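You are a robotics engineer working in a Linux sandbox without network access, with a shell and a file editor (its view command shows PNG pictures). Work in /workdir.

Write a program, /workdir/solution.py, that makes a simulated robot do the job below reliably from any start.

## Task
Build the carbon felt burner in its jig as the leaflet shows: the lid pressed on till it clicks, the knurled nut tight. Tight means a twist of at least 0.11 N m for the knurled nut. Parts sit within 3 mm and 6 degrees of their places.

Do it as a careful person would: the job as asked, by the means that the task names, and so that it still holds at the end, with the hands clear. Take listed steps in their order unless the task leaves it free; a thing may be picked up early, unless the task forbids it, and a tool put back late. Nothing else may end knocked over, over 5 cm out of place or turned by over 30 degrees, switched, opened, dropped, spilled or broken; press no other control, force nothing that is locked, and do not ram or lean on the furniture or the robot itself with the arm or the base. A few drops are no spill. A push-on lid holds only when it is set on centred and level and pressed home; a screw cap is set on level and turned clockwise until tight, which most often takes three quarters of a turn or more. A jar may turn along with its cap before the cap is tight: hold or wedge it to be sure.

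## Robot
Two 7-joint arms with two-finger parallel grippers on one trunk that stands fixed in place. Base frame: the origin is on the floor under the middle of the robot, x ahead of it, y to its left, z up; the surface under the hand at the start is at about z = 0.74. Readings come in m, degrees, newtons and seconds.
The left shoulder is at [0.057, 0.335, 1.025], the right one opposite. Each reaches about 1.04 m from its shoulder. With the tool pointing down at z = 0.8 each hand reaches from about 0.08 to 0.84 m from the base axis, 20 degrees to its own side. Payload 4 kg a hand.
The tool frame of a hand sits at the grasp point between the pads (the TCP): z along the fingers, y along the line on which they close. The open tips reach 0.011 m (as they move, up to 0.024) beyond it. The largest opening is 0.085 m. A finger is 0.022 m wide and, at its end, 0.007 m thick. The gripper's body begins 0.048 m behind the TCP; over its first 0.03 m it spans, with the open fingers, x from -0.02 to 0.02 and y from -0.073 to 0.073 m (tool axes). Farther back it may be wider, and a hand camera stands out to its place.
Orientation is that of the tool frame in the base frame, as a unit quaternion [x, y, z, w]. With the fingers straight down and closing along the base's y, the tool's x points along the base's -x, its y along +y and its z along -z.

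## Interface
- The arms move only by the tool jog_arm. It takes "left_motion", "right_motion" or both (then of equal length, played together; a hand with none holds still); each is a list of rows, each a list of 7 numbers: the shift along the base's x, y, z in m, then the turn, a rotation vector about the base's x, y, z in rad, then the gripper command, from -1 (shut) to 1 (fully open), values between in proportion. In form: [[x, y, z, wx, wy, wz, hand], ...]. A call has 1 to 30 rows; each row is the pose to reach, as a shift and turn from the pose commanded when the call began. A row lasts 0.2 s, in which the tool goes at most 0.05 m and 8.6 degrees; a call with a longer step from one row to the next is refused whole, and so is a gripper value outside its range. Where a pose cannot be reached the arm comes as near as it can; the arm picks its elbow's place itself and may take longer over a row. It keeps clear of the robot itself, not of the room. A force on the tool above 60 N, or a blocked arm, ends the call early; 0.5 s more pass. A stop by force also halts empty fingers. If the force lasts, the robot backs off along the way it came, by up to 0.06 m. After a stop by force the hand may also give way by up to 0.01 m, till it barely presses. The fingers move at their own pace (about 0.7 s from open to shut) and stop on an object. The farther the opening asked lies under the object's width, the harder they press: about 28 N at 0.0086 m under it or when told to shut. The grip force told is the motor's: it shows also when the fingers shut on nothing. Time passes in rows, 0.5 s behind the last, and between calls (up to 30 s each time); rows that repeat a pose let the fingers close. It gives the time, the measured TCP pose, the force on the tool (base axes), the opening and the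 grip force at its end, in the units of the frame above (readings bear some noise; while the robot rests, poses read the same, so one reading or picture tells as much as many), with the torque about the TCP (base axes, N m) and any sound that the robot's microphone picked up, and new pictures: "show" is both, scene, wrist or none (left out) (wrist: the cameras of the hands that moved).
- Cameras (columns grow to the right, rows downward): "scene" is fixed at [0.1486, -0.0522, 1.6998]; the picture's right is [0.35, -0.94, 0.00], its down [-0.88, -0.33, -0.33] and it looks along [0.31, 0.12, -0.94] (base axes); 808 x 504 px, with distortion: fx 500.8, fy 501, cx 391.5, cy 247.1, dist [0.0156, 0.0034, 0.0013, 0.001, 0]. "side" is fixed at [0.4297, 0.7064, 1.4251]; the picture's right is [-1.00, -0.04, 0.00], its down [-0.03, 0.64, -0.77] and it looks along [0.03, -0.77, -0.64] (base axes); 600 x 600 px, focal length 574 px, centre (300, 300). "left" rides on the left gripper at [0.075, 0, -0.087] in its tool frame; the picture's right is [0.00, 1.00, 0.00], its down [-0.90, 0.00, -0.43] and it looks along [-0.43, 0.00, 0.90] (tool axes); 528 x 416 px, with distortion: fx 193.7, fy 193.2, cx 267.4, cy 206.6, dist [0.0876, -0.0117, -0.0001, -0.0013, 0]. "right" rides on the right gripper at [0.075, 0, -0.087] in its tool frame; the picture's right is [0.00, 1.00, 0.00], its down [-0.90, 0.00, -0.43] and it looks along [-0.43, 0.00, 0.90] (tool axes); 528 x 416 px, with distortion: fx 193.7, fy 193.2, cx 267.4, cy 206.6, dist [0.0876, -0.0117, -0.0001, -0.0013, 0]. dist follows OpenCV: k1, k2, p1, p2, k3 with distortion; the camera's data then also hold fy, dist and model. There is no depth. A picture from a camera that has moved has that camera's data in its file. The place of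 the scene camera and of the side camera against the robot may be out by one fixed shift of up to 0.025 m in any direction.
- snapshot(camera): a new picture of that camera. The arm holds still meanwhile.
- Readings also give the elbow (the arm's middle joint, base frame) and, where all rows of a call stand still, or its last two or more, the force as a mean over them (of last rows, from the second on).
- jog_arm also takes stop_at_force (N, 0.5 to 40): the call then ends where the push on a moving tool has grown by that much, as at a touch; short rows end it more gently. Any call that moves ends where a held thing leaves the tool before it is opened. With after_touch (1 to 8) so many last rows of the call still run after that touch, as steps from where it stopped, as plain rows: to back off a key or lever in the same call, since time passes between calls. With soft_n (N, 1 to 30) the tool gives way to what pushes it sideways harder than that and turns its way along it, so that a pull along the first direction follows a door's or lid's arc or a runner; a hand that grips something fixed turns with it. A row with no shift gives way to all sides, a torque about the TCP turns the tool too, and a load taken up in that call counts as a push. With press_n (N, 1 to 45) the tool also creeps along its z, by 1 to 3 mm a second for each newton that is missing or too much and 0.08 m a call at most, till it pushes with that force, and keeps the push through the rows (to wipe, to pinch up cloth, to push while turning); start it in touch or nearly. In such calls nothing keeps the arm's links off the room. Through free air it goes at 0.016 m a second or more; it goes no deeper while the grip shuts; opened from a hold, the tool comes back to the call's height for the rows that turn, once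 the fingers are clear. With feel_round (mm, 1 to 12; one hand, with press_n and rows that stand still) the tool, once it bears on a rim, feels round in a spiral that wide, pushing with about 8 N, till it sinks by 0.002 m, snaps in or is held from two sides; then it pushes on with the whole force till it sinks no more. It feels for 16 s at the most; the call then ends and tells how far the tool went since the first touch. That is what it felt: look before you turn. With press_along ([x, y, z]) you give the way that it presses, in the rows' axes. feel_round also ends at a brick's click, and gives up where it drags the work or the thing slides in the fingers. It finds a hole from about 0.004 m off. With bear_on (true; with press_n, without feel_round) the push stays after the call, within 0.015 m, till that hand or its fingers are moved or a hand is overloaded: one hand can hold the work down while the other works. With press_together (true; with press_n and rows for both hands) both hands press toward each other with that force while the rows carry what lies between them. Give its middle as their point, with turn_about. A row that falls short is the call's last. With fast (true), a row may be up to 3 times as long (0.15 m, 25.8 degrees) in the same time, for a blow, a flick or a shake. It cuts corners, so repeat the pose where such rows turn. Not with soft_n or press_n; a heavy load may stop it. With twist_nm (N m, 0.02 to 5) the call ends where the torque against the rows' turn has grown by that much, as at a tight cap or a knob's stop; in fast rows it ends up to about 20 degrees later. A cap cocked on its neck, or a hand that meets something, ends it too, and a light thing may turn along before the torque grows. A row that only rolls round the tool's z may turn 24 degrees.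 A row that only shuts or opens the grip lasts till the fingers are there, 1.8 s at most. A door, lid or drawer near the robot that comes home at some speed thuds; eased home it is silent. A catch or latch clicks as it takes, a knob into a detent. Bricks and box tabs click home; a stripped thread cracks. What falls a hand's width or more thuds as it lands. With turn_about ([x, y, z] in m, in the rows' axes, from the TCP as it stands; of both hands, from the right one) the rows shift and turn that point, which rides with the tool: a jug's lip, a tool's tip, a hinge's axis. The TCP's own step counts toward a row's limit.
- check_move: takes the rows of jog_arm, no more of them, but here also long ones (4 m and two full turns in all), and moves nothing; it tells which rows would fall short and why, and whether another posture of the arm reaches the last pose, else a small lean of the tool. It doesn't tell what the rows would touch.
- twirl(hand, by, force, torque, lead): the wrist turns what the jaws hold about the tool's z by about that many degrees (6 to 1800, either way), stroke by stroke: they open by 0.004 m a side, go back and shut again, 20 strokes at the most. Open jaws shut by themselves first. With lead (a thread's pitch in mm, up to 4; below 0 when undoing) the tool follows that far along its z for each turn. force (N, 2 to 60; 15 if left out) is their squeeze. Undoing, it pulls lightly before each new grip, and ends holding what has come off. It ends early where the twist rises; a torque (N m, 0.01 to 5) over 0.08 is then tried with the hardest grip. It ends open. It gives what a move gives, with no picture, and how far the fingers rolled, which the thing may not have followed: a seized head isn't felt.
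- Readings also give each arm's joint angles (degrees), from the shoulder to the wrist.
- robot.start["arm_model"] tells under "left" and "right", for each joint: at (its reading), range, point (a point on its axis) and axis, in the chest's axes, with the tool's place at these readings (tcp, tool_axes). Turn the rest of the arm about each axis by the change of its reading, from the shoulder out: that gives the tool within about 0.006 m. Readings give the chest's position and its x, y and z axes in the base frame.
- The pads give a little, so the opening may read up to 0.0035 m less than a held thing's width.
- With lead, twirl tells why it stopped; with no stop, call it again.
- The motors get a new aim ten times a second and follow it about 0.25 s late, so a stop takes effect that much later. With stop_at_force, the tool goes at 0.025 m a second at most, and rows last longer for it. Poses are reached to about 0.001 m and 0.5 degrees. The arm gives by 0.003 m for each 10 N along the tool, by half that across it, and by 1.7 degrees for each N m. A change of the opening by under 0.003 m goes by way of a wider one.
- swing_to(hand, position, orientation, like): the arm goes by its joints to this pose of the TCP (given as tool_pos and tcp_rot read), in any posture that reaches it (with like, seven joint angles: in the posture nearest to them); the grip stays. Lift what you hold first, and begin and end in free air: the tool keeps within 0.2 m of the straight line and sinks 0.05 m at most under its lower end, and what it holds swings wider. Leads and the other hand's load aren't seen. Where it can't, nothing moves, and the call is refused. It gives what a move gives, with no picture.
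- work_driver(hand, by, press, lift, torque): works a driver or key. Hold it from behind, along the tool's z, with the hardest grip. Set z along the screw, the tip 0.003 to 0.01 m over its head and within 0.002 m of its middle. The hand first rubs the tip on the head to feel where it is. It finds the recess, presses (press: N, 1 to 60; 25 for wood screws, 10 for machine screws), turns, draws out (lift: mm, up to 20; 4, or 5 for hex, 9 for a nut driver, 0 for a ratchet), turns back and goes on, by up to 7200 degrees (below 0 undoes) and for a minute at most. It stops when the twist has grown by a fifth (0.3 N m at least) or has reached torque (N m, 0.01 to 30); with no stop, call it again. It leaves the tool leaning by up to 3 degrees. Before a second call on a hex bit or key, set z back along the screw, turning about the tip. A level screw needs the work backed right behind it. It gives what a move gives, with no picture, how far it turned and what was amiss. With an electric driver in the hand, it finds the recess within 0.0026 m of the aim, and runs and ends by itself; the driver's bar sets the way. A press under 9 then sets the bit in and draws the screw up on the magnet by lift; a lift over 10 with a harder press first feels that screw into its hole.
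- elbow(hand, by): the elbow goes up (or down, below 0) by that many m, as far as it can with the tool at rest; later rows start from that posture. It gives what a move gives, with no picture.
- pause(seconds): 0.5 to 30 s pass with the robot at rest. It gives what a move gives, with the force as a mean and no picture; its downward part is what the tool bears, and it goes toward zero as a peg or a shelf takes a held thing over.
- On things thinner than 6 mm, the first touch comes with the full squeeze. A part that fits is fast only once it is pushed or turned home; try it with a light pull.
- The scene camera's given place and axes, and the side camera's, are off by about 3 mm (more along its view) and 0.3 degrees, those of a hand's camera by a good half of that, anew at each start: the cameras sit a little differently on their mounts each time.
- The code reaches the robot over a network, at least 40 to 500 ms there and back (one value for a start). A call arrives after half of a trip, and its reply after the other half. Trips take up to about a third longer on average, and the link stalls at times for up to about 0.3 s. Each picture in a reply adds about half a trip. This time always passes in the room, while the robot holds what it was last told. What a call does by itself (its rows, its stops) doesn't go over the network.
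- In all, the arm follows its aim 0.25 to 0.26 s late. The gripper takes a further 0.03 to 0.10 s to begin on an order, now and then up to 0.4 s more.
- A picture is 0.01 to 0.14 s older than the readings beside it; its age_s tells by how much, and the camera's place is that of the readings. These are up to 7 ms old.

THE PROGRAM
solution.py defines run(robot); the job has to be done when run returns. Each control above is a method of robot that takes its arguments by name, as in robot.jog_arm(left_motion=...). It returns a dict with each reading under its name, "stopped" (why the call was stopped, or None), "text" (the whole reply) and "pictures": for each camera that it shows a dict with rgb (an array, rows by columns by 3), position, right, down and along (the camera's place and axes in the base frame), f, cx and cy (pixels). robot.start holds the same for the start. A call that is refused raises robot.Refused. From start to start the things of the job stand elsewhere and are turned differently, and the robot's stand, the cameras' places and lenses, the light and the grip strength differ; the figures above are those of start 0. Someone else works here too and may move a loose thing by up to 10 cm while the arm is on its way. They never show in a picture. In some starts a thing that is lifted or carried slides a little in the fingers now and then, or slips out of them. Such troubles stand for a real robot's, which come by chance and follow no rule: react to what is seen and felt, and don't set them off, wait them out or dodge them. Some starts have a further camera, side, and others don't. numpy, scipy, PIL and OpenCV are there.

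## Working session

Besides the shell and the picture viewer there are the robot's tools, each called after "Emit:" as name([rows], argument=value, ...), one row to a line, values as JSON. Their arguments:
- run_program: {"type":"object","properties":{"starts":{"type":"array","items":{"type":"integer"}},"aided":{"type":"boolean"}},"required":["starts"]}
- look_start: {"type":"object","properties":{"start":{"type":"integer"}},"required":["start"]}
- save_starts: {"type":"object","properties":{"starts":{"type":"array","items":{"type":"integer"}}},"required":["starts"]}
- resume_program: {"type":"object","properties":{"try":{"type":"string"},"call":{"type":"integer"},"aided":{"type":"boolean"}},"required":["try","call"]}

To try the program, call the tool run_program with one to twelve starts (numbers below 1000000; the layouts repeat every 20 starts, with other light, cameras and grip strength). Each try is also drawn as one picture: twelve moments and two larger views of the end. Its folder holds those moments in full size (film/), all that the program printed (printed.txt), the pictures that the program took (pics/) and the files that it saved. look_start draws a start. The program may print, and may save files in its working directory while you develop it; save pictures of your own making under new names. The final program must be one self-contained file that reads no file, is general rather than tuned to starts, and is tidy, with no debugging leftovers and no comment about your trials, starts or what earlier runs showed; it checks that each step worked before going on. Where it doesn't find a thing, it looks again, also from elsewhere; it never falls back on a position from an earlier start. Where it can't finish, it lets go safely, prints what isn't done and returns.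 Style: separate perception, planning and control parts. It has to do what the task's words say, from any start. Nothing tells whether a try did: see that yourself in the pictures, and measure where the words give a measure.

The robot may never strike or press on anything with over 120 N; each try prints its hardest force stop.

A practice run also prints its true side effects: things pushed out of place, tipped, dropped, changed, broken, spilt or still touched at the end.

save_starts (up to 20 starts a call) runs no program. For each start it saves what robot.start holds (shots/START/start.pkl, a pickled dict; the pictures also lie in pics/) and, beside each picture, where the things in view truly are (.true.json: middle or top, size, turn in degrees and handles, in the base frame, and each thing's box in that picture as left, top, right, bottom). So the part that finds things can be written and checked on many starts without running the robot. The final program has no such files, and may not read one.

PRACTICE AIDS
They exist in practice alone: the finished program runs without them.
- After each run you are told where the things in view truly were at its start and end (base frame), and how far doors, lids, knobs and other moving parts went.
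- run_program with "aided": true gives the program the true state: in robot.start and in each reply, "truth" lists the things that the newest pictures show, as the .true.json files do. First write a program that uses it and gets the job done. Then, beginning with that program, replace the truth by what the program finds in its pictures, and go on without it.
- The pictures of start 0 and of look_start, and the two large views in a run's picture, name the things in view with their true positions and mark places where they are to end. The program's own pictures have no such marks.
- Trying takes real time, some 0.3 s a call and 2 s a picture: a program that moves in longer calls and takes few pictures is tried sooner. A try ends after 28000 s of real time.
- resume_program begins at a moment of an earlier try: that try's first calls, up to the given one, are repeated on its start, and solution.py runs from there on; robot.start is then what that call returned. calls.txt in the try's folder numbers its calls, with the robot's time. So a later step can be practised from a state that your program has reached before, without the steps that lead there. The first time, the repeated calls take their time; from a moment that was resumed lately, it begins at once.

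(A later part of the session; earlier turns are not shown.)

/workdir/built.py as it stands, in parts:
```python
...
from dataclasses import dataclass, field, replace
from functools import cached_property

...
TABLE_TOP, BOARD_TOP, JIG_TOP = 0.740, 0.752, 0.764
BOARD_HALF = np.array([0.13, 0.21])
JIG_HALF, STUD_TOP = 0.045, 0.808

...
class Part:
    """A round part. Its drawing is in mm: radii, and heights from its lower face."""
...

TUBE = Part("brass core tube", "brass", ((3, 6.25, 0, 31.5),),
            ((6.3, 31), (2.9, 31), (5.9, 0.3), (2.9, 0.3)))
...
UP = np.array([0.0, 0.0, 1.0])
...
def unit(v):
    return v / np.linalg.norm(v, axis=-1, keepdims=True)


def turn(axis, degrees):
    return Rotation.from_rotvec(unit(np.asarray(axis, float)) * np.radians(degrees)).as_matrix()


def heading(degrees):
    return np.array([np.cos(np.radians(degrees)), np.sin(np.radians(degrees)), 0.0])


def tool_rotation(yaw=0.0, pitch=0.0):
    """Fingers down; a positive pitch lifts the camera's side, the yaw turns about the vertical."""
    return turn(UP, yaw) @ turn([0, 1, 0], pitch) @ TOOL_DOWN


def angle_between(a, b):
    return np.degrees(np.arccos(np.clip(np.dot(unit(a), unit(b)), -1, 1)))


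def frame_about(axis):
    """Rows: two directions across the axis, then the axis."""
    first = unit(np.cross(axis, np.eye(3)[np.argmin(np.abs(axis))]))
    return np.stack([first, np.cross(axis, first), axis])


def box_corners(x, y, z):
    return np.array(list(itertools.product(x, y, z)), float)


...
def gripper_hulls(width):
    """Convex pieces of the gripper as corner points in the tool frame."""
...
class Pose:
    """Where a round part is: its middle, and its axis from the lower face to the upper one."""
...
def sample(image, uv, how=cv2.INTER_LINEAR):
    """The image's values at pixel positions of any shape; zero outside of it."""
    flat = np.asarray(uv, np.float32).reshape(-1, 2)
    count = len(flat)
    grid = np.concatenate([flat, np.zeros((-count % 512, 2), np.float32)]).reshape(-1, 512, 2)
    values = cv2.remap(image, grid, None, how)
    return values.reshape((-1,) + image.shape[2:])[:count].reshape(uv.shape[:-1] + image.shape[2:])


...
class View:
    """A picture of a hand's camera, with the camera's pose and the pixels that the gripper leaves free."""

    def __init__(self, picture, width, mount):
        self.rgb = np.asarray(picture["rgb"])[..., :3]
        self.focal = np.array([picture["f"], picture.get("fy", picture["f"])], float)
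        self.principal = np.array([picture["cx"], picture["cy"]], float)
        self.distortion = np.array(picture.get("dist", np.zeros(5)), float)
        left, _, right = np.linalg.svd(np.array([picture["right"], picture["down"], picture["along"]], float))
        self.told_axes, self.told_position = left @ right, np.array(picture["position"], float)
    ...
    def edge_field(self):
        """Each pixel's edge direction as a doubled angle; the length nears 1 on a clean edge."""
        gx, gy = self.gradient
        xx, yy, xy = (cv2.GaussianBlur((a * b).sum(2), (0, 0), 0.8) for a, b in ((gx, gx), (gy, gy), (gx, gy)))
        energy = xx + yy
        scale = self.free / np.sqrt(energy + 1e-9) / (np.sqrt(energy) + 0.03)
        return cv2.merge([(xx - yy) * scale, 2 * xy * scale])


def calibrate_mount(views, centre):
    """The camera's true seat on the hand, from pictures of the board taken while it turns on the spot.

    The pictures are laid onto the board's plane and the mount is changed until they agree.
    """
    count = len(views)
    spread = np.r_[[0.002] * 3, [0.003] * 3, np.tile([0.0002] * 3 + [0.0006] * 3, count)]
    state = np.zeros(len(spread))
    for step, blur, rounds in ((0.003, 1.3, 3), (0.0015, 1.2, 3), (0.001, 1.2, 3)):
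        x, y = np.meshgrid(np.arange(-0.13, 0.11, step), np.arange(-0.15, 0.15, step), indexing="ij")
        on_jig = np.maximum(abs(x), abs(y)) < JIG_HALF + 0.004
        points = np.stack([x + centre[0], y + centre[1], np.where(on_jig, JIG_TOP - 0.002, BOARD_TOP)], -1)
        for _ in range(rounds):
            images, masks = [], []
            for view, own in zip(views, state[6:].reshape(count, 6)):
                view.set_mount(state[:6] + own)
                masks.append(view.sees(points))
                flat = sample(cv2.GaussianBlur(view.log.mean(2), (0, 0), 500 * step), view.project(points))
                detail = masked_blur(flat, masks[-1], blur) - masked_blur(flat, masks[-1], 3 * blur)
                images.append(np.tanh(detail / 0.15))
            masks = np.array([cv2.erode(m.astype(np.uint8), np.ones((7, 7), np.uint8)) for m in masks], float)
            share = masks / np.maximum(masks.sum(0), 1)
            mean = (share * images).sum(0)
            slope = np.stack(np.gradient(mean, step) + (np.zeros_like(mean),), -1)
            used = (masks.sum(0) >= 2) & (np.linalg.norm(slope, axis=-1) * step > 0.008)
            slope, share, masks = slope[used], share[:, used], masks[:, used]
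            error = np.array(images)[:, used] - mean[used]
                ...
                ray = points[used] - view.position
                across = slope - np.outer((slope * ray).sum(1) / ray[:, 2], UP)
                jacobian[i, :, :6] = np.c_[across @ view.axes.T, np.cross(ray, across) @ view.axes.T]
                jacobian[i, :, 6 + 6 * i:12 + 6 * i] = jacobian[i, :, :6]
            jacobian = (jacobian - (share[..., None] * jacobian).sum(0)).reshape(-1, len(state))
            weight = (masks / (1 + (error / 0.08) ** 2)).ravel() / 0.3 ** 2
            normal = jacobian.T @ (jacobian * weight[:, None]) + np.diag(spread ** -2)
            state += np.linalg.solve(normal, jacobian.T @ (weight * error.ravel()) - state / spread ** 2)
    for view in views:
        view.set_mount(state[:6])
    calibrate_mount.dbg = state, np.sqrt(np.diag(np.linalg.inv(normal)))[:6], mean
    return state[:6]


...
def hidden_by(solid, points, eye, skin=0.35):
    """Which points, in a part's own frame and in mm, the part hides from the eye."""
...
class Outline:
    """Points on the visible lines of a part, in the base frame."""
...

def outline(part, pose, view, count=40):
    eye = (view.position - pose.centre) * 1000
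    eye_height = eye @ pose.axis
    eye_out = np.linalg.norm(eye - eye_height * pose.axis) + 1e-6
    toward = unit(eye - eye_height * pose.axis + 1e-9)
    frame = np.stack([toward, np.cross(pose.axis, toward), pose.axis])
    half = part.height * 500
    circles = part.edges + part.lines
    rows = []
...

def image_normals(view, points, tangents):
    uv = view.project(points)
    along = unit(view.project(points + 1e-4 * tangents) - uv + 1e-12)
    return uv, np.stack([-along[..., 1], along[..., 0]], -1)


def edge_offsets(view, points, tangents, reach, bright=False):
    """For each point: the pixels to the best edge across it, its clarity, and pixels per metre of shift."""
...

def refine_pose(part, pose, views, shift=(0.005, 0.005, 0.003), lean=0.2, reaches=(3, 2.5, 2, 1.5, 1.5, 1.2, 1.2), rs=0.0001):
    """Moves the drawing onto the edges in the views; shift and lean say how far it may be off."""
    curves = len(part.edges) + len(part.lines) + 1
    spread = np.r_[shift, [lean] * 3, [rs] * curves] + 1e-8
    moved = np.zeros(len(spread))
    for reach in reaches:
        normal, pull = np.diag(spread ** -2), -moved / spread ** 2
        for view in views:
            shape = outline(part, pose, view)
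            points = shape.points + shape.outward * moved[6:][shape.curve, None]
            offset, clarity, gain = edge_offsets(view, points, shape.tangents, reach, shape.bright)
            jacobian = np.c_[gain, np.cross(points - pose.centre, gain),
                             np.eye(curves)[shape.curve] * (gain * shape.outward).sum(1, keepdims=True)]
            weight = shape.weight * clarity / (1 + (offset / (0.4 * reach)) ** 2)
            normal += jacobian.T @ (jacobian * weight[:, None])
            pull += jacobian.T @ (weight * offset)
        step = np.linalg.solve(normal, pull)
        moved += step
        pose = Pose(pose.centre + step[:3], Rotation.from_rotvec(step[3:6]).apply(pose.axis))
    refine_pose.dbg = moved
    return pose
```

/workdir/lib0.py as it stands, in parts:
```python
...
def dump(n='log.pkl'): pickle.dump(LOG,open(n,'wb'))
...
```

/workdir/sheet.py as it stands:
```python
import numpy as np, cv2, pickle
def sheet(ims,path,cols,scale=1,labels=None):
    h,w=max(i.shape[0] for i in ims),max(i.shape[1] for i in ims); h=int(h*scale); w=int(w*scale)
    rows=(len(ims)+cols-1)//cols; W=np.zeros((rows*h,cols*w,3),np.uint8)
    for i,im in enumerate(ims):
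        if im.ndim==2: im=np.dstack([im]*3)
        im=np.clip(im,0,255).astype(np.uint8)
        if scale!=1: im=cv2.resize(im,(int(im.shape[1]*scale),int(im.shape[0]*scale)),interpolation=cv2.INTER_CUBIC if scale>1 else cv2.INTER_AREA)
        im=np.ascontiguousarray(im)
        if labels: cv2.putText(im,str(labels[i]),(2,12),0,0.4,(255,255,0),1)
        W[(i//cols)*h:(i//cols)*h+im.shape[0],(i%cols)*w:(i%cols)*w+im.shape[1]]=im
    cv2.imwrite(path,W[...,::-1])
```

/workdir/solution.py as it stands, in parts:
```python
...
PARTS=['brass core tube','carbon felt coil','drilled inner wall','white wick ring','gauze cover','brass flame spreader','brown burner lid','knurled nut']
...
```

View /workdir/v/a.png

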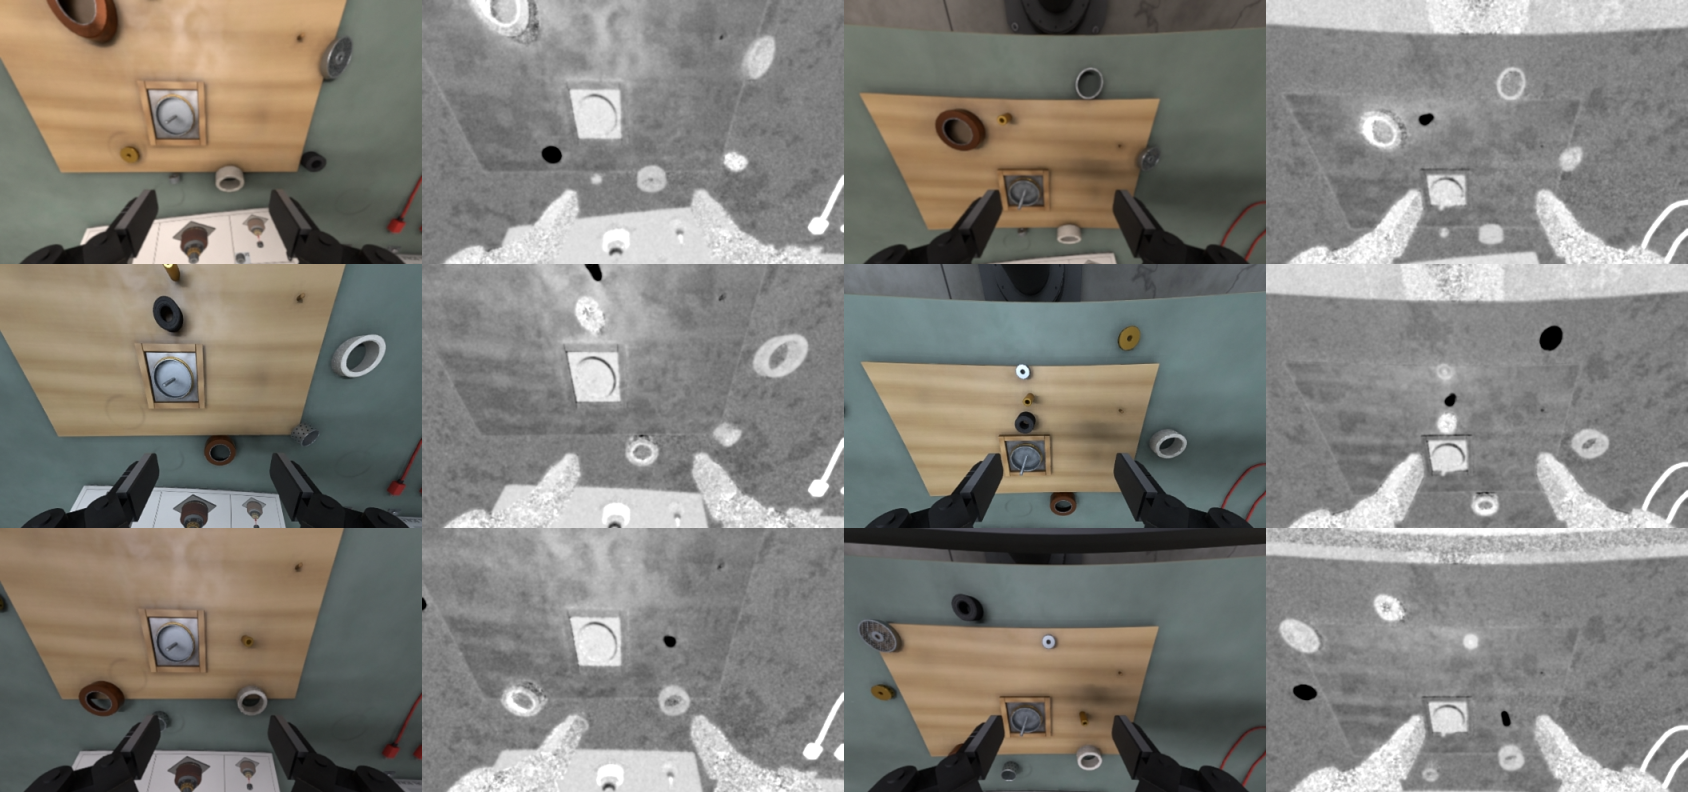

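```bash
cd /workdir
cat > src/c_view.py <<'EOF'
# ======================================================================================
# Perception: pictures
# ======================================================================================

CAMERA_IN_TOOL = np.array([0.075, 0.0, -0.087])
CAMERA_AXES_IN_TOOL = np.array([[0.0, 1.0, 0.0], [-0.9026, 0.0, -0.4305], [-0.4305, 0.0, 0.9026]])


def sample(image, uv, how=cv2.INTER_LINEAR):
    """The image's values at pixel positions of any shape; zero outside of it."""
    flat = np.asarray(uv, np.float32).reshape(-1, 2)
    count = len(flat)
    grid = np.concatenate([flat, np.zeros((512 - count % 512, 2), np.float32)]).reshape(-1, 512, 2)
    values = cv2.remap(image, grid, None, how)
    return values.reshape((-1,) + image.shape[2:])[:count].reshape(uv.shape[:-1] + image.shape[2:])


def blur(image, sigma):
    return cv2.GaussianBlur(image, (0, 0), sigma)


def masked_blur(image, mask, sigma):
    weight = mask.astype(np.float32)
    return blur(image * weight, sigma) / (blur(weight, sigma) + 1e-4)


def ramp(value, low, high):
    """0 at low, 1 at high, flat beyond."""
    return np.clip((value - low) / (high - low), 0, 1)


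@dataclass
class Camera:
    """What is learnt about a hand's camera in the course of the job."""
    mount: np.ndarray = field(default_factory=lambda: np.zeros(6))      # shift and turn in its own axes
    offset: np.ndarray = field(default_factory=lambda: np.zeros(3))     # from its told place to the arm's reading
    wood: np.ndarray = None                                             # the colours of board and mat
    mat: np.ndarray = None


class View:
    """A picture of a hand's camera, with the camera's pose and the pixels that the gripper leaves free."""

    def __init__(self, picture, camera, width):
        self.camera = camera
        self.rgb = np.asarray(picture["rgb"])[..., :3]
        self.focal = np.array([picture["f"], picture.get("fy", picture["f"])], float)
        self.principal = np.array([picture["cx"], picture["cy"]], float)
        self.distortion = np.array(picture.get("dist", np.zeros(5)), float)
        left, _, right = np.linalg.svd(np.array([picture["right"], picture["down"], picture["along"]], float))
        self.told_axes, self.told_position = left @ right, np.array(picture["position"], float)
        self.tool_rotation = self.told_axes.T @ CAMERA_AXES_IN_TOOL
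        self.set_mount(camera.mount)
        self.free = self._free_pixels(width)

    @property
    def tool_position(self):
        return self.told_position + self.camera.offset - self.tool_rotation @ CAMERA_IN_TOOL

    def set_mount(self, mount):
        self.position = self.told_position + self.camera.offset + mount[:3] @ self.told_axes
        self.axes = Rotation.from_rotvec(-mount[3:]).as_matrix() @ self.told_axes

    def project(self, points):
        local = (points - self.position) @ self.axes.T
        depth = np.maximum(local[..., 2], 0.004)
        x, y = np.clip(local[..., 0] / depth, -2, 2), np.clip(local[..., 1] / depth, -2, 2)
        k1, k2, p1, p2, k3 = self.distortion
        r2 = np.minimum(x * x + y * y, 3.2)
        gain = 1 + r2 * (k1 + r2 * (k2 + r2 * k3))
        bent = np.stack([x * gain + 2 * p1 * x * y + p2 * (r2 + 2 * x * x),
                         y * gain + 2 * p2 * x * y + p1 * (r2 + 2 * y * y)], -1)
        return bent * self.focal + self.principal

    def sees(self, points):
        return sample(self.free, self.project(points), cv2.INTER_NEAREST) > 0

    def _free_pixels(self, width):
        free = np.ones(self.rgb.shape[:2], np.uint8)
        for hull in gripper_hulls(width):
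            mix = np.linspace(0, 1, 5)[:, None, None, None]
            points = (mix * hull[:, None] + (1 - mix) * hull).reshape(-1, 3)
            uv = self.project(self.tool_position + points @ self.tool_rotation.T)
            cv2.fillConvexPoly(free, cv2.convexHull(np.round(uv).astype(np.int32)), 0)
        return cv2.erode(free, np.ones((7, 7), np.uint8), borderValue=0)

    @cached_property
    def colour(self):
        """Brightness, red against green and yellow against blue, as logarithms."""
        red, green, blue = cv2.split(blur(np.log(self.rgb.astype(np.float32) + 12), 0.7))
        return cv2.merge([(red + green + blue) / 3, red - green, (red + green) / 2 - blue])

    @cached_property
    def tones(self):
        """Brightness against the wood's; hue from wood (0) to mat (1); tint, which is 0 on both."""
        colour = self.colour - self.camera.wood.astype(np.float32)
        span = (self.camera.mat - self.camera.wood)[1:].astype(np.float32)
        hue = colour[..., 1:] @ span / (span @ span)
        tint = colour[..., 1:] @ unit(np.array([-span[1], span[0]]))
        return colour[..., 0], hue, tint

    @cached_property
    def materials(self):
        """For each material, how much each pixel looks like it."""
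        light, hue, tint = self.tones
        grey = ramp(tint, 0.02, 0.055) * ramp(hue, -0.1, 0.2)
        looks = {"brass": ramp(tint, -0.05, -0.13),
                 "brown": ramp(hue, -0.1, -0.45) * ramp(tint, -0.05, 0.0) * ramp(light, 0.0, -0.3) ** 0.25,
                 "black": grey * ramp(light, -0.5, -0.75),
                 "white": grey * ramp(light, -0.35, 0.0),
                 "steel": grey * ramp(light, -1.0, -0.65)}
        return {name: (look * self.free).astype(np.float32) for name, look in looks.items()}

    @cached_property
    def gradient(self):
        """Along columns and along rows, each for the three tones."""
        light, hue, tint = self.tones
        mixed = cv2.merge([light, 0.45 * hue, 2.0 * tint])
        return [cv2.Sobel(mixed, cv2.CV_32F, 1 - k, k, ksize=1) / 2 for k in (0, 1)]

    @cached_property
    def blue(self):
        """The channel in which a steel rim is brighter than all round it."""
        return self.colour[..., 0] - 2 / 3 * self.colour[..., 2]

    @cached_property
    def edge_field(self):
        """Each pixel's edge direction as a doubled angle; the length nears 1 on a clean edge."""
        gx, gy = self.gradient
        xx, yy, xy = (blur((a * b).sum(2), 0.8) for a, b in ((gx, gx), (gy, gy), (gx, gy)))
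        size = np.sqrt(xx + yy + 1e-9)
        scale = self.free / size / (size + 0.03)
        return cv2.merge([(xx - yy) * scale, 2 * xy * scale])
EOF
python3 - <<'EOF'
s=open('/workdir/src/d_calib.py').read()
s=s.replace("for step, blur, rounds in ((0.003, 1.3, 3), (0.0015, 1.2, 3), (0.001, 1.2, 3)):","for step in (0.003, 0.0015, 0.001):")
s=s.replace("for _ in range(rounds):","for _ in range(2):")
s=s.replace("sample(cv2.GaussianBlur(view.log.mean(2), (0, 0), 500 * step), view.project(points))","sample(blur(view.colour[..., 0], 400 * step), view.project(points))")
s=s.replace("masked_blur(flat, masks[-1], blur) - masked_blur(flat, masks[-1], 3 * blur)","masked_blur(flat, masks[-1], 1.2) - masked_blur(flat, masks[-1], 3.6)")
s=s.replace("def calibrate_mount(views, centre):","def calibrate_mount(views, bench):")
s=s.replace('''        on_jig = np.maximum(abs(x), abs(y)) < JIG_HALF + 0.004
        points = np.stack([x + centre[0], y + centre[1], np.where(on_jig, JIG_TOP - 0.002, BOARD_TOP)], -1)
''','''        points = np.stack([x, y, 0 * x], -1) + bench.tin
        points[..., 2] = np.clip(bench.height(points, 0.004), BOARD_TOP, JIG_TOP - 0.002)
''')
s=s.replace('''    for view in views:
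        view.set_mount(state[:6])
    calibrate_mount.dbg = state, np.sqrt(np.diag(np.linalg.inv(normal)))[:6], mean
''','')
open('/workdir/src/d_calib.py','w').write(s)
s=open('/workdir/src/e_fit.py').read()
i=s.index('def outline('); j=s.index('def image_normals')
s=s[:i]+'''@lru_cache(maxsize=None)
def circle_points(part):
    """Rows of radius, angle, height, curve, whether it is a bright line, whether a line and an edge coincide."""
    rows = []
    for index, (radius, height) in enumerate(part.edges + part.lines):
        doubled = any(abs(radius - r) < 1 and abs(height - z) < 1 for r, z in part.edges) and \\
            any(abs(radius - r) < 1 and abs(height - z) < 1 for r, z in part.lines)
        number = 2 * int(20 * np.clip(radius / part.radius / 1000, 0.4, 1))
        rows += [(radius, (k + 0.5) * 2 * np.pi / number, height, index, index >= len(part.edges), doubled)
                 for k in range(number)]
    return np.array(rows, float)


def eye_frame(part, pose, view):
    """A frame of the part whose first axis points toward the camera, and the camera in it, in mm."""
    eye = (view.position - pose.centre) * 1000
    toward = unit(eye - (eye @ pose.axis) * pose.axis + 1e-9)
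    frame = np.stack([toward, np.cross(pose.axis, toward), pose.axis])
    return frame, frame @ eye + part.height * 500 * UP


def outline(part, pose, view):
    frame, eye = eye_frame(part, pose, view)
    half = part.height * 500
    radius, angle, height, curve, bright, doubled = circle_points(part).T
    facing = (height - half) * (eye[2] - half) > 0
    rows = np.c_[radius, angle, height, curve, bright, np.where(facing, 1, 0.5), 0 * angle]
    rows = rows[(doubled == 0) | (facing == (bright > 0))]
    _, radius, bottom, top = part.solid[0]
    if eye[0] > 3 * radius:
        number = int(np.clip(5 * (top - bottom) / radius, 2, 12))
        flanks = [(radius, side * np.arccos(radius / eye[0]), height, curve[-1] + 1, 0, 0.7, 1)
                  for side in (-1, 1) for height in np.linspace(bottom, top, number + 2)[1:-1]]
        rows = np.vstack([rows, flanks])
    outward = np.stack([np.cos(rows[:, 1]), np.sin(rows[:, 1]), np.zeros(len(rows))], 1)
    local = rows[:, :1] * outward + rows[:, 2:3] * UP
    shown = ~hidden_by(part.solid, local, eye)
    rows, outward, local = rows[shown], outward[shown], local[shown]
    tangents = np.where(rows[:, 6:] > 0, UP, outward[:, [1, 0, 2]] * [-1, 1, 0])
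    return Outline(pose.centre + (local - half * UP) @ frame / 1000, tangents @ frame, outward @ frame,
                   rows[:, 3].astype(int), rows[:, 4] > 0, rows[:, 5])


'''+s[j:]
s+='''

RING = np.array([heading(15 * k + 7.5) for k in range(24)])


def surface_points(part, pose, view):
    """Points on the part's end face and flank, with how squarely the camera sees each."""
    frame, eye = eye_frame(part, pose, view)
    inner, outer, bottom, top = part.solid[-1] if eye[2] > part.height * 500 else part.solid[0]
    level = top if eye[2] > part.height * 500 else bottom
    face = RING * (inner + outer) / 2 + level * UP
    _, radius, bottom, top = part.solid[0]
    near = RING[RING[:, 0] > 0.5] * radius
    flank = np.vstack([near + (bottom + share * (top - bottom)) * UP for share in (0.25, 0.5, 0.75)])
    slant = abs(unit(eye - level * UP))
    weight = np.r_[np.full(len(face), slant[2] ** 2), np.full(len(flank), 0.5 * slant[0] ** 2)]
    return pose.centre + (np.vstack([face, flank]) / 1000 - part.height / 2 * UP) @ frame, weight


def surround_pixels(part, pose, view):
    """Pixels just outside of the part's silhouette."""
    gap = 0.001 + 3 * np.linalg.norm(view.position - pose.centre) / view.focal[0]
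    ends = np.vstack([RING * (part.radius + gap) + side * (part.height + gap) / 2 * UP for side in (-1, 1)])
    uv = view.project(pose.centre + ends @ frame_about(pose.axis)).astype(np.float32)
    return cv2.convexHull(uv)[:, 0]


def match(part, pose, views, shifts=np.zeros((1, 3)), surround=True):
    """How well the part at this pose, moved by each of the shifts, explains the views: about 0 to 1.5."""
    totals, counts = np.zeros((3, len(shifts))), np.full((3, len(shifts)), 1e-6)
    for view in views:
        slide = (view.project(pose.centre + shifts) - view.project(pose.centre))[:, None].astype(np.float32)
        shape = outline(part, pose, view)
        uv, normal = image_normals(view, shape.points, shape.tangents)
        doubled = np.stack([normal[:, 0] ** 2 - normal[:, 1] ** 2, 2 * normal[:, 0] * normal[:, 1]], 1)
        looks = view.materials[part.material]
        surface, squareness = surface_points(part, pose, view)
        surface, outside = view.project(surface), surround_pixels(part, pose, view)
        terms = ((uv, shape.weight, (sample(view.edge_field, uv + slide) * doubled).sum(2)),
                 (surface, squareness, sample(looks, surface + slide)),
                 (outside, np.ones(len(outside)), sample(looks, outside + slide)))
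        for k, (pixels, weight, values) in enumerate(terms):
            totals[k] += values @ weight
            counts[k] += np.maximum(sample(view.free, pixels + slide, cv2.INTER_NEAREST) @ weight, 0.3 * weight.sum())
    edges, inside, outside = totals / counts
    return edges + 0.6 * inside - (0.6 * outside if surround else 0)
'''
s=s.replace(", rs=0.0001):","):").replace("[rs] * curves","[0.0001] * curves").replace("    refine_pose.dbg = moved\n","")
open('/workdir/src/e_fit.py','w').write(s)
s=open('/workdir/src/a_head.py').read()
s=s.replace("import cached_property","import cached_property, lru_cache")
s=s.replace("JIG_HALF, STUD_TOP = 0.045, 0.808","JIG_HALF, TIN_HALF, STUD_TOP = 0.045, 0.035, 0.808\nLEAFLET_HALF, LEAFLET_TOP, LEAFLET_LEAN = 0.21, 1.005, 36.0")
s=s.replace("TUBE = Part(",'TIN = Part("burner tin", "steel", ((26.2, 27.8, 0, 15),), (), ((27, 15),), reversible=False)\nTUBE = Part(')
open('/workdir/src/a_head.py','w').write(s)
EOF
cat > src/f_bench.py <<'EOF'
# ======================================================================================
# Perception: the board, the jig and the leaflet
# ======================================================================================

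@dataclass
class Bench:
    """The things that stay where they are."""
    board: np.ndarray           # the middle of the board, at z = 0
    yaw: float
    tin: np.ndarray             # the foot of the tin's axis, at z = 0
    leaflet: tuple = None       # the middle of its lower edge, and the direction in which it leans away

    def on_board(self, points):
        """Points in the board's own frame."""
        return (points - self.board) @ turn(UP, self.yaw)

    def height(self, points, margin=0.0):
        """The top of the table, board or jig under each point."""
        local = self.on_board(points)[..., :2]
        from_tin = abs(local - self.on_board(self.tin)[:2]).max(-1)
        return np.where(from_tin < JIG_HALF + margin, JIG_TOP,
                        np.where((abs(local) < BOARD_HALF + margin).all(-1), BOARD_TOP, TABLE_TOP))

    def leaflet_gap(self, points):
        """How far each point is from the leaflet's wedge; negative inside."""
        if self.leaflet is None:
            return np.ones(points.shape[:-1])
        foot, away = self.leaflet
        lean = np.radians(LEAFLET_LEAN)
        relative = points - foot
        before = relative[..., 2] * np.sin(lean) - relative @ away * np.cos(lean)
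        beside = abs(relative @ np.cross(UP, away)) - LEAFLET_HALF
        return np.maximum(np.maximum(before, beside), points[..., 2] - LEAFLET_TOP)


class Plan:
    """A grid over the table, for laying pictures onto level planes."""

    def __init__(self, step, x=(0.12, 0.95), y=(-0.6, 0.6)):
        self.step = step
        self.points = np.stack(np.broadcast_arrays(np.arange(*x, step)[:, None], np.arange(*y, step), 0.0), -1)

    def lay(self, views, picture_of, height):
        """The mean over the views of picture_of(view) at each grid point, and how much it was seen."""
        points = self.points + np.asarray(height)[..., None] * UP
        total = weights = 0
        for view in views:
            uv = view.project(points)
            weight = sample(view.free, uv, cv2.INTER_NEAREST) * 0.08 / ((points - view.position) ** 2).sum(-1)
            total, weights = total + weight * sample(picture_of(view), uv), weights + weight
        return (total / (weights + 1e-6)).astype(np.float32), weights

    def best_pattern(self, image, pattern, size, yaws):
        """The place and yaw at which pattern(x, y), which reaches size from its middle, fits the image best."""
        reach = np.arange(-int(size / self.step), int(size / self.step) + 1) * self.step
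        local = np.stack(np.broadcast_arrays(reach[:, None], reach, 0.0), -1)
        best = (-np.inf,)
        for yaw in yaws:
            kernel = pattern(*np.moveaxis(local @ turn(UP, yaw), -1, 0)[:2]).astype(np.float32)
            fit = cv2.filter2D(image, -1, kernel / abs(kernel).sum(), borderType=cv2.BORDER_CONSTANT)
            best = max(best, (float(fit.max()), int(fit.argmax()), yaw))
        return best[0], self.points.reshape(-1, 3)[best[1]].copy(), float(best[2])


def find_bench(views):
    """The board as a patch of wood colour of its size, and the tin as the grey square on it; or None."""
    plan = Plan(0.003)
    warmth, seen = plan.lay(views, lambda view: view.colour[..., 1] + view.colour[..., 2], BOARD_TOP)
    seen = seen > 0
    wood = (ramp(warmth - np.percentile(warmth[seen], 30), 0.25, 0.45) * 2 - 1) * seen
    _, board, yaw = plan.best_pattern(
        wood, lambda x, y: rectangle(x, y, BOARD_HALF) * 2 - rectangle(x, y, BOARD_HALF + 0.02), 0.28, range(-90, 90, 2))
    bench = Bench(board, yaw, board)
    inside = (abs(bench.on_board(plan.points)[..., :2]) < BOARD_HALF - 0.004).all(-1)
    fit, bench.tin, _ = plan.best_pattern(
        (-wood * inside).astype(np.float32),
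        lambda x, y: rectangle(x, y, (TIN_HALF,) * 2) * 2 - rectangle(x, y, (0.05, 0.05)), 0.075, [yaw])
    return bench if wood[inside].mean() > 0.5 and fit > 0.5 else None


def rectangle(x, y, half):
    return ((abs(x) < half[0]) & (abs(y) < half[1])).astype(float)


def learn_colours(camera, views, bench):
    plan = Plan(0.006)
    beyond = (abs(bench.on_board(plan.points)[..., :2]) - BOARD_HALF).max(-1)
    for name, area in (("wood", beyond < -0.01), ("mat", (beyond > 0.015) & (beyond < 0.06))):
        points = plan.points[area] + BOARD_TOP * UP
        colours = [sample(view.colour, view.project(points))[view.sees(points)] for view in views]
        setattr(camera, name, np.median(np.vstack(colours), 0))


def refine_board(bench, views):
    """Fits the board's upper edges."""
    along = np.linspace(-0.95, 0.95, 40)
    sides = [(np.eye(3)[k] * side * BOARD_HALF[k] + np.outer(along * BOARD_HALF[1 - k], np.eye(3)[1 - k]),
              np.tile(np.eye(3)[1 - k], (len(along), 1))) for k in (0, 1) for side in (-1, 1)]
    local, directions = (np.vstack(column) for column in zip(*sides))
    for reach in (6, 4, 3, 2):
        rotation = turn(UP, bench.yaw)
        arms = local @ rotation.T
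        normal, pull = np.diag([1e4, 1e4, 1e2]), np.zeros(3)
        for view in views:
            offset, clarity, gain = edge_offsets(view, bench.board + arms + BOARD_TOP * UP, directions @ rotation.T, reach)
            jacobian = np.c_[gain[:, :2], np.cross(arms, gain)[:, 2]]
            weight = clarity / (1 + (offset / (0.4 * reach)) ** 2)
            normal += jacobian.T @ (jacobian * weight[:, None])
            pull += jacobian.T @ (weight * offset)
        step = np.linalg.solve(normal, pull)
        bench.board, bench.yaw = bench.board + [step[0], step[1], 0], bench.yaw + np.degrees(step[2])


def find_leaflet(views):
    """The leaflet by its lower edge, where white paper begins on the table; or None."""
    plan = Plan(0.003)
    white, seen = plan.lay(views, lambda view: view.materials["white"], TABLE_TOP)
    fit, foot, yaw = plan.best_pattern(
        ((2 * white - 1) * (seen > 0)).astype(np.float32),
        lambda x, y: rectangle(x - 0.006, y, (0.006, LEAFLET_HALF)) * 2 - rectangle(x, y, (0.012, LEAFLET_HALF + 0.03)),
        0.25, range(-45, 46))
    return (foot + TABLE_TOP * UP, heading(yaw)) if fit > 0.45 else None
EOF
cat > dev.py <<'EOF'
import glob,pickle,sys,time,os
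src='\n\n'.join(open(f).read() for f in sorted(glob.glob('/workdir/src/*.py')))
open('/workdir/built.py','w').write(src.rstrip()+'\n')
from built import *
from sheet import sheet
np.set_printoptions(precision=2,suppress=True,linewidth=200)
def load(r): return pickle.load(open(r+'/log.pkl','rb'))
def mk(l,cam): return View(l['pic'],cam,l['read'][l['side']+'_width'])
def truth(L):
    T={}
    for l in L:
        for t in l['truth'] or []: T.setdefault(t['name'],t)
    return T
R8=sorted(glob.glob('/workdir/runs/008_*')); R7=sorted(glob.glob('/workdir/runs/007_*'))
def crop(v,part,pose,size=150,draw=True,zoom=1.):
    uv=v.project(pose.centre); h=(max(part.radius*2,part.height)*0.92/np.linalg.norm(v.position-pose.centre)*193+3)*zoom; sc=size/2/h
    im=cv2.warpAffine(v.rgb,np.array([[sc,0,size/2-uv[0]*sc],[0,sc,size/2-uv[1]*sc]]),(size,size),flags=cv2.INTER_CUBIC)
    im=((im/255.)**.75*255).astype(np.uint8)
    if draw:
        o=outline(part,pose,v)
        for p,b,s in zip((v.project(o.points)-uv)*sc+size/2,o.bright,v.sees(o.points)):
            x,y=np.round(p).astype(int)
            if s and 0<=x<size-1 and 0<=y<size-1: im[y:y+2,x:x+2]=(255,0,255) if b else (0,255,0)
    return im
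def tof(l,name):
    for t in l['truth'] or []:
        if t['name']==name: return t
EOF
cat > t1.py <<'EOF'
from dev import *
S={}
for r in R8+R7:
    L=load(r); T=truth(L); tin=np.array(T['burner tin']['centre']); cams={}; t0=time.time(); out=[]; allv=[]
    for s in('left','right'):
        cam=cams[s]=Camera(); ls=[l for l in L[1:] if l['side']==s]
        first=[mk(l,cam) for l in ls if l['tag']=='first']; b=find_bench(first)
        if b is None: print(r,s,'NONE'); continue
        out.append(np.r_[(b.tin-tin)[:2]*1e3,(b.board-tin)[:2]*1e3+[30,0],b.yaw])
        cam.offset=np.median([np.array(l['read'][s+'_tool_pos'])-mk(l,cam).tool_position for l in ls[:10]],0)
        cam.mount=calibrate_mount([mk(l,cam) for l in ls if l['tag'] in('rot','calib')],b)
        vs=[mk(l,cam) for l in ls if l['tag'] in('first','survey','rot','calib')]; learn_colours(cam,vs,b); allv+=vs
    refine_board(b,allv); b.leaflet=find_leaflet(allv); lf=T.get('felt burner leaflet')
    if lf and b.leaflet:
        d=heading(lf['yaw']+90); f=np.array(lf['centre'])-d*0.0965; e=b.leaflet[0]-f; le=np.array([e@d*1e3,e@np.cross(UP,d)*1e3,angle_between(d,b.leaflet[1])])
    else: le=b.leaflet
    print(r[-2:],*out,'board',(b.board-tin)[:2]*1e3+[30,0],round(b.yaw,2),'leaf',le,round(time.time()-t0))
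    S[r]=cams,b
pickle.dump(S,open('setup.pkl','wb'))
EOF
python3 t1.py
```

```text
41 [ 3. -4.  0. -1.  0.] [ 0. -1. -3. -1.  0.] board [0.05 0.09] -0.0 leaf [ 5.15 -3.32  1.  ] 7
43 [-2.  1.  1.  1.  0.] [ 4.  1.  4. -2.  0.] board [-0.12 -0.26] 0.02 leaf [ 4.12 -1.66  0.  ] 6
45 [-1.  1. -1.  1.  0.] [-1.  1. -1. -2.  0.] board [-0.57 -0.02] -0.03 leaf [ 5.24 -0.96  0.  ] 7
46 [3. 1. 0. 1. 0.] [ 0. -2.  0. -2.  0.] board [-0.29 -0.21] 0.02 leaf [ 3.98 -1.94  0.  ] 7
47 [-2. -1. -2.  2.  0.] [-2.  2. -2.  2.  0.] board [-0.24  0.27] -0.01 leaf [ 4.84 -0.17  0.  ] 7
48 [-2. -2.  1.  1.  0.] [1. 4. 1. 1. 0.] board [-0.17 -0.06] -0.01 leaf [4.59 1.4  0.  ] 7
49 [ 1. -1.  4.  2.  0.] [-2.  2. -2.  2.  0.] board [-0.28  0.18] 0.07 leaf [ 3.5 -3.   0. ] 7
52 [-1. -3. -1.  0.  0.] [-1.  0. -1. -3.  0.] board [-0.35 -0.45] -0.05 leaf [ 3.17 -3.04  1.  ] 7
54 [-1.  2. -1.  2.  0.] [ 2.  5. -1.  2.  0.] board [-0.36  0.23] -0.13 leaf [ 4.91 -5.54  0.  ] 8
55 [-2.  1. -2.  1.  0.] [-2.  4. -2.  4.  0.] board [-0.41  0.26] 0.01 leaf [ 4.52 -2.21  0.  ] 9
56 [-1. -2. -1.  1.  0.] [-1.  1. -1.  1.  0.] board [-0.25  0.13] -0.01 leaf [ 4.35 -2.79  1.  ] 8
57 [-2. -3. -2.  0.  0.] [1. 0. 1. 0. 0.] board [-0.18 -0.25] -0.08 leaf [ 3.63 -5.24  1.  ] 9
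20 [-1.  0. -1.  0.  0.] [-1.  3. -1.  0.  0.] board [-0.58  0.05] -0.09 leaf [4.77 2.34 0.  ] 8
21 [ 0. -4. -3. -4.  0.] [ 0. -1.  0. -1.  0.] board [-0.56 -0.56] 0.01 leaf [2.6  0.07 1.  ] 8
22 [-1. -3. -1.  0.  0.] [5. 0. 2. 0. 0.] board [ 0.01 -0.08] 0.1 leaf [ 4.53 -2.61  0.  ] 8
24 [ 0.  1. -3.  4.  0.] [ 3.  1.  0. -2.  0.] board [-0.01  0.07] 0.06 leaf [ 6.36 -4.42  1.  ] 8
29 [ 1. -4.  1. -1.  0.] [-2. -1. -2. -1.  0.] board [-0.27 -0.22] 0.07 leaf [ 3.5 -3.   0. ] 7
30 [ 4. -3. -2.  0.  0.] [ 1.  0. -2. -3.  0.] board [-0.22  0.25] -0.0 leaf [4.31 0.43 0.  ] 7
31 [ 1. -4.  1. -1.  0.] [ 1. -1.  1. -1.  0.] board [-0.1 -0.6] 0.08 leaf [6.48 0.43 0.  ] 8
33 [-2. -3. -2.  3.  0.] [1. 3. 1. 3. 0.] board [-0.12  0.6 ] 0.14 leaf [ 4.74 -0.74  1.  ] 8
```

```bash
cd /workdir && sed -i 's/    return (foot + TABLE_TOP \* UP, heading(yaw)) if fit > 0.45 else None/    return (foot + TABLE_TOP * UP - 0.005 * heading(yaw), heading(yaw)) if fit > 0.45 else None/' src/f_bench.py && cat > src/g_parts.py <<'EOF'
# ======================================================================================
# Perception: finding the loose parts
# ======================================================================================

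@dataclass
class Sighting:
    part: Part
    pose: Pose
    score: float


def hull_points(part, pose):
    """Points on the rims and the flank of a part."""
    rings = {(radius, height) for inner, outer, bottom, top in part.solid
             for radius, height in ((inner, bottom), (outer, bottom), (outer, top), (inner, top),
                                    ((inner + outer) / 2, bottom), (outer, (bottom + top) / 2))}
    local = np.vstack([RING * radius + height * UP for radius, height in sorted(rings)]) / 1000
    return pose.centre + (local - part.height / 2 * UP) @ frame_about(pose.axis)


def resting_height(part, axis, places, bench):
    """The height of the part's middle when it is let down at each of the places with this axis."""
    hull = hull_points(part, Pose(np.zeros(3), axis))
    hull = hull[hull[:, 2] < hull[:, 2].min() + JIG_TOP - TABLE_TOP]
    return (bench.height(places[:, None] + hull) - hull[:, 2]).max(1)


def possible_axes(part):
    axes = [UP] + [turn(heading(yaw), tilt) @ UP for tilt, step in ((15, 45), (29, 30), (45, 30), (68, 30))
                   for yaw in range(0, 360, step)] + [heading(yaw) for yaw in range(0, 180, 15)]
    return axes if part.reversible else axes + [-axis for axis in axes[:9]]


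def nearest_views(views, place, count):
    """The views that show the place best."""
    def remoteness(view):
        around = place + np.vstack([RING[::4] * 0.02, np.zeros(3)])
        return np.linalg.norm(view.position - place) / (view.sees(around).mean() + 1e-3) ** 2
    return [view for view in sorted(views, key=remoteness)[:count] if remoteness(view) < 2]


def settle(part, pose, views, bench):
    """Refines a pose; one that is as good as level on its support is made exactly so."""
    pose = refine_pose(part, pose, views)
    if part.reversible and pose.axis[2] < 0:
        pose = Pose(pose.centre, -pose.axis)
    rest = resting_height(part, UP, pose.centre[None], bench)[0]
    if pose.tilt < 10 and abs(pose.centre[2] - rest) < 0.003:
        level = refine_pose(part, Pose(np.r_[pose.centre[:2], rest]), views, (0.003, 0.003, 0.0005), 0, (2, 1.5, 1.2))
        if match(part, level, views)[0] > match(part, pose, views)[0] - 0.04:
            return level
    return pose


def search_part(part, place, views, bench, reach):
    """The best pose of the part within reach of the place, whichever way it stands, leans or lies."""
    views = nearest_views(views, place, 4)
    if not views:
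        return None
    step = min(0.0025, 0.012 * min(np.linalg.norm(view.position - place) for view in views))
    grid = np.arange(-int(reach / step), int(reach / step) + 1) * step
    places = box_corners(grid, grid, [0])
    places = place * [1, 1, 0] + places[np.linalg.norm(places, axis=1) <= reach]
    near_step = np.ptp(bench.height(place + np.vstack([RING * (reach + part.radius + part.height) * k for k in (0.5, 1)]))) > 0
    guesses = []
    for axis in possible_axes(part):
        square = min(abs(axis[2]), 1 - abs(axis[2])) < 0.01
        if square or near_step:
            centres = places + np.outer(resting_height(part, axis, places, bench), UP)
            middle = Pose(centres.mean(0), axis)
            scores = match(part, middle, views, centres - middle.centre)
            guesses.append((scores.max() + 0.05 * square, Pose(centres[scores.argmax()], axis)))
    sightings = []
    for _, pose in sorted(guesses, key=lambda guess: -guess[0])[:4]:
        pose = settle(part, pose, views, bench)
        afloat = abs(pose.centre[2] - resting_height(part, pose.axis, pose.centre[None], bench)[0])
        score = match(part, pose, views)[0] + 0.03 * (pose.tilt < 0.1) - 0.3 * ramp(afloat, 0.003, 0.012)
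        sightings.append(Sighting(part, pose, score))
    return max(sightings, key=lambda sighting: sighting.score)


def likely_places(part, views, bench, region):
    """Places where a patch of the part's material and size shows; region says which points may be meant."""
    plan = Plan(0.002)
    ground = bench.height(plan.points)
    height = blur(np.minimum(ground, BOARD_TOP), 4) + 0.75 * part.height
    looks, _ = plan.lay(views, lambda view: view.materials[part.material], height)
    floor = plan.points + TABLE_TOP * UP
    allowed = region(floor) & (bench.leaflet_gap(floor) > 0.002) & (bench.height(plan.points, -0.004) < JIG_TOP)
    size = max(part.radius, 0.009) / plan.step
    patch = (blur(looks, 0.7 * size) - blur(looks, 1.8 * size)) * allowed
    peaks = (patch == cv2.dilate(patch, np.ones((int(1.5 * size) * 2 + 1,) * 2))) & (patch > 0.025)
    order = np.argsort(-patch[peaks])
    return (plan.points + height[..., None] * UP)[peaks][order]


def overlap(a, b):
    return np.linalg.norm((a.pose.centre - b.pose.centre)[:2]) < 0.9 * max(a.part.radius, b.part.radius) + 0.004


def find_parts(parts, views, bench, region, known=()):
    """Sightings of as many of the parts as the views show, no two of them on one spot."""
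    candidates = []
    for part in parts:
        rivals = sum(other.material == part.material for other in PARTS)
        for place in likely_places(part, views, bench, region)[:rivals + 2]:
            sighting = search_part(part, place, views, bench, 0.008 + 0.25 * part.radius)
            if sighting and sighting.score > 0.3:
                candidates.append(sighting)
    find_parts.dbg = candidates
    found = {}
    for sighting in sorted(candidates, key=lambda sighting: -sighting.score - 8 * sighting.part.radius):
        if sighting.part not in found and not any(overlap(sighting, other) for other in [*known, *found.values()]):
            found[sighting.part] = sighting
    return found
EOF
cat > t2.py <<'EOF'
from dev import *
from multiprocessing import Pool
cv2.setNumThreads(1)
S=pickle.load(open('setup.pkl','rb'))
def f(r):
    L=load(r); T=truth(L); cams,b=S[r]; t0=time.time()
    vs=[mk(l,cams[l['side']]) for l in L[1:] if l['tag'] in('first','survey','rot','calib')]
    reg=lambda P:(abs(b.on_board(P)[...,:2])<BOARD_HALF+[0.14,0.2]).all(-1)
    F=find_parts(PARTS,vs,b,reg); o=r[-2:]+' %2d '%(time.time()-t0)
    for p in PARTS:
        ts=[t for t in [tof(l,p.name) for l in L] if t]
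        if p not in F: o+='| MISSING '+p.name; continue
        s=F[p]; t=min(ts,key=lambda t:np.linalg.norm(s.pose.centre-t['centre'])); e=np.linalg.norm(s.pose.centre-t['centre'])*1e3; tt=min(t['tilt'],180-t['tilt'])
        riv=max([c.score for c in find_parts.dbg if c.part is p and np.linalg.norm(c.pose.centre-t['centre'])>0.015]+[0])
        o+='|%s%4.1f %2d/%2d %.2f %.2f'%('!' if e>4 or abs(tt-s.pose.tilt)>10 else ' ',e,s.pose.tilt,tt,s.score,riv)
    return o
with Pool(2) as P:
    for o in P.imap(f,R8+R7): print(o)
EOF
OMP_NUM_THREADS=1 OPENBLAS_NUM_THREADS=1 python3 t2.py
```

```text
41 34 |  3.6  0/ 0 1.34 1.07|  0.6  0/ 0 1.25 0.98|!324.8 89/ 0 0.33 1.01|  0.6 21/22 1.29 0.36|  0.7  0/ 0 1.48 0.33|! 1.6 156/26 1.00 0.94|  0.5  0/ 0 1.40 1.10|! 4.3 61/90 1.03 0.83
43 32 |  1.0  0/ 0 1.20 0.91|  0.4  0/ 0 1.37 1.15|!235.9 87/ 0 0.74 1.18|!396.2 44/ 0 0.64 0.64|  0.8  0/ 0 1.48 0.00|  0.3  0/ 0 1.37 0.70|  1.0  0/ 0 1.37 0.80|  1.0  0/ 0 1.25 0.70
45 36 |  0.4  0/ 0 1.37 0.69|  0.4  0/ 0 1.42 0.80|  0.9 24/25 0.81 0.85|!521.5 83/ 0 0.66 0.66|  0.7  0/ 0 1.41 0.37|  0.5  0/ 0 1.11 0.91|  0.7  0/ 0 0.90 1.02|  0.7  0/ 0 1.14 0.72
46 33 |  1.0  0/ 0 1.14 1.08|  0.4  0/ 0 1.35 0.45|!109.0 18/ 0 0.95 0.95|!423.4 89/ 0 0.56 0.56|  0.9  0/ 0 1.35 0.44|  0.4  0/ 0 1.12 0.97|  1.0  0/ 0 1.35 0.64|! 5.1 21/ 0 0.96 0.68
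47 36 |  0.6  0/ 0 1.38 0.75|  0.9  0/ 0 1.36 0.84|!401.5 45/ 0 0.86 1.11|!348.4 86/ 0 0.64 0.64|  0.8  0/ 0 1.34 0.00|  0.3  0/ 0 1.19 0.91|  0.4  0/ 0 1.24 0.99|  0.5  0/ 0 1.18 0.72
48 30 |  0.8  0/ 0 1.25 0.77|  0.4  0/ 0 1.44 0.67|!297.5 79/ 0 0.74 0.83|!263.0 88/ 0 0.43 0.43|  0.8  0/ 0 1.40 0.36|  0.5  0/ 0 1.14 0.55|  1.1  0/ 0 1.22 0.73|  0.5  0/ 0 1.20 0.96
49 34 |!19.2 62/90 1.21 1.21|  0.5  0/ 0 1.43 0.91|!323.4 85/ 0 0.80 0.90|!149.2 89/ 0 0.50 0.50|  0.3  0/ 0 1.39 0.00|  0.7  0/ 0 1.14 0.94|  0.6  0/ 0 1.41 1.20|  0.7  0/ 0 1.17 0.81
52 36 |  0.7  0/ 0 1.33 1.07|  0.5  0/ 0 1.42 0.98|! 8.5 78/24 0.97 1.15|!445.3 89/ 0 0.57 0.57|  0.4  0/ 0 1.28 0.00|  0.4  0/ 0 1.31 0.94|! 1.7 13/ 0 1.33 0.96|  0.5  0/ 0 1.21 0.76
54 36 |  0.7  0/ 0 1.33 1.06|  0.5  0/ 0 1.36 0.00|!222.3  0/ 0 0.73 0.76|!212.7 89/ 0 0.45 0.45|!14.8 12/ 0 0.90 0.32|  0.4 33/33 0.98 0.90|  0.8  0/ 0 1.42 0.99|  0.7  0/ 0 1.20 0.79
55 34 |  0.4  0/ 0 1.37 0.96|  0.7  0/ 0 1.38 0.56|!186.8 69/ 0 0.83 0.95|!362.3 81/ 0 0.63 0.63|  0.6  0/ 0 1.41 0.00|  0.5  0/ 0 1.18 0.88|  1.1  0/ 0 1.39 0.97|  0.3  0/ 0 1.20 0.75
56 34 |  0.7  0/ 0 1.16 1.08|  0.6  0/ 0 1.33 0.97|!347.4 87/ 0 0.76 0.81|!274.5 89/ 0 0.58 0.58|  0.6  0/ 0 1.42 0.39|  0.8 25/25 1.07 0.81|  4.0  1/ 0 1.33 0.90|  0.4  0/ 0 1.18 0.84
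57 35 |  0.6  0/ 0 1.16 1.07|  0.6  0/ 0 1.41 1.03|  0.5 27/26 0.97 1.18|!285.1 85/ 0 0.53 0.53|  0.9  0/ 0 1.46 0.00|  0.3  0/ 0 1.28 0.68|  3.8  0/ 0 1.33 0.82|  0.8  0/ 0 1.12 0.87
20 32 |  0.9  0/ 0 1.37 0.92|  1.2  0/ 0 1.37 0.00|!411.4 87/ 0 0.70 0.92|  0.7 18/18 1.25 0.66|  1.6 12/15 1.28 0.00|  1.2  0/ 0 1.24 0.85|  2.7 28/30 1.20 0.86|! 2.8 64/46 0.90 0.81
21 33 |  0.7  0/ 0 1.31 1.00|  0.6  0/ 0 1.32 0.58|!281.4 62/ 0 0.98 0.98|!310.5 88/22 0.77 0.77|  1.2  0/ 0 1.45 0.00|! 1.6 158/26 0.92 0.89|  0.6  0/ 0 1.41 0.85|! 6.9 48/90 0.86 0.59
22 25 |  0.3  0/ 0 1.06 0.91|  1.0  0/ 0 1.42 0.00|!330.7 83/24 0.69 0.81|  0.8 24/24 1.33 0.70|  0.8  0/ 0 1.44 0.00|!522.0 101/ 0 0.86 0.86|  0.6  0/ 0 1.42 0.89|  1.1  0/ 0 1.18 0.85
24 29 |  0.6  0/ 0 1.38 0.45|  1.2  0/ 0 1.39 0.45|!296.0 82/ 0 0.73 0.97|  2.0 15/16 1.37 0.35|  1.6 11/15 1.16 0.00|  1.1  0/ 0 1.10 0.87|  0.7  0/ 0 0.84 0.75|  0.7  0/ 0 0.95 0.72
29 26 |! 6.3 55/90 1.07 0.92|  0.2  0/ 0 1.43 0.54|!162.2 89/ 0 1.05 1.05|!419.3 83/ 0 0.91 0.91|  0.8  0/ 0 1.38 0.00|  0.6  0/ 0 1.13 0.93|  0.6  0/ 0 1.39 0.94|  0.4  0/ 0 1.21 0.88
30 31 |  0.2  0/ 0 1.10 0.88|  0.5  0/ 0 1.45 0.63|!261.9 88/ 0 0.87 0.87|!385.8 83/ 0 0.86 0.86|  0.6 14/17 1.37 0.34|  1.1  0/ 0 1.29 0.69|  0.8  0/ 0 1.39 0.56|  1.0  0/ 0 0.95 0.66
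31 40 |  0.7  0/ 0 1.26 0.92|  1.3  0/ 0 1.34 1.00|!138.8 32/ 0 0.80 0.92|!259.8 80/ 0 0.83 0.83|  1.1  0/ 0 1.38 0.00|!642.1 90/32 1.06 1.06|  1.6  0/ 0 1.20 0.65|  1.3  0/ 0 1.13 1.06
33 43 |  1.4  0/ 0 1.26 0.93|  1.2  0/ 0 1.35 1.24|!457.8 89/28 0.89 1.02|  1.5  0/ 0 1.25 0.50|  1.4  0/ 0 1.31 0.00|  1.2  0/ 0 1.06 0.87|  1.7  0/ 0 1.36 0.65|  1.5  0/ 0 1.24 0.65
```

```bash
cd /workdir && cat > t3.py <<'EOF'
from dev import *
S=pickle.load(open('setup.pkl','rb')); ims=[];lab=[]
for r in (R8[1],R7[6]):
    L=load(r); cams,b=S[r]
    vs=[mk(l,cams[l['side']]) for l in L[1:] if l['tag'] in('first','survey','rot','calib')]
    plan=Plan(0.002); g=bench=b.height(plan.points)
    rgb=np.dstack([plan.lay(vs,lambda v:v.rgb[...,k].astype(np.float32),0.76)[0] for k in range(3)]); ims.append(rgb[:350,50:550])
    for p in (WALL,WICK):
        h=blur(np.minimum(g,BOARD_TOP),4)+0.9*p.height
        ims.append(plan.lay(vs,lambda v:v.materials[p.material],h)[0][:350,50:550]*255)
sheet(ims,'v/a.png',3)
EOF
python3 t3.py
```

```text
(no output)
```

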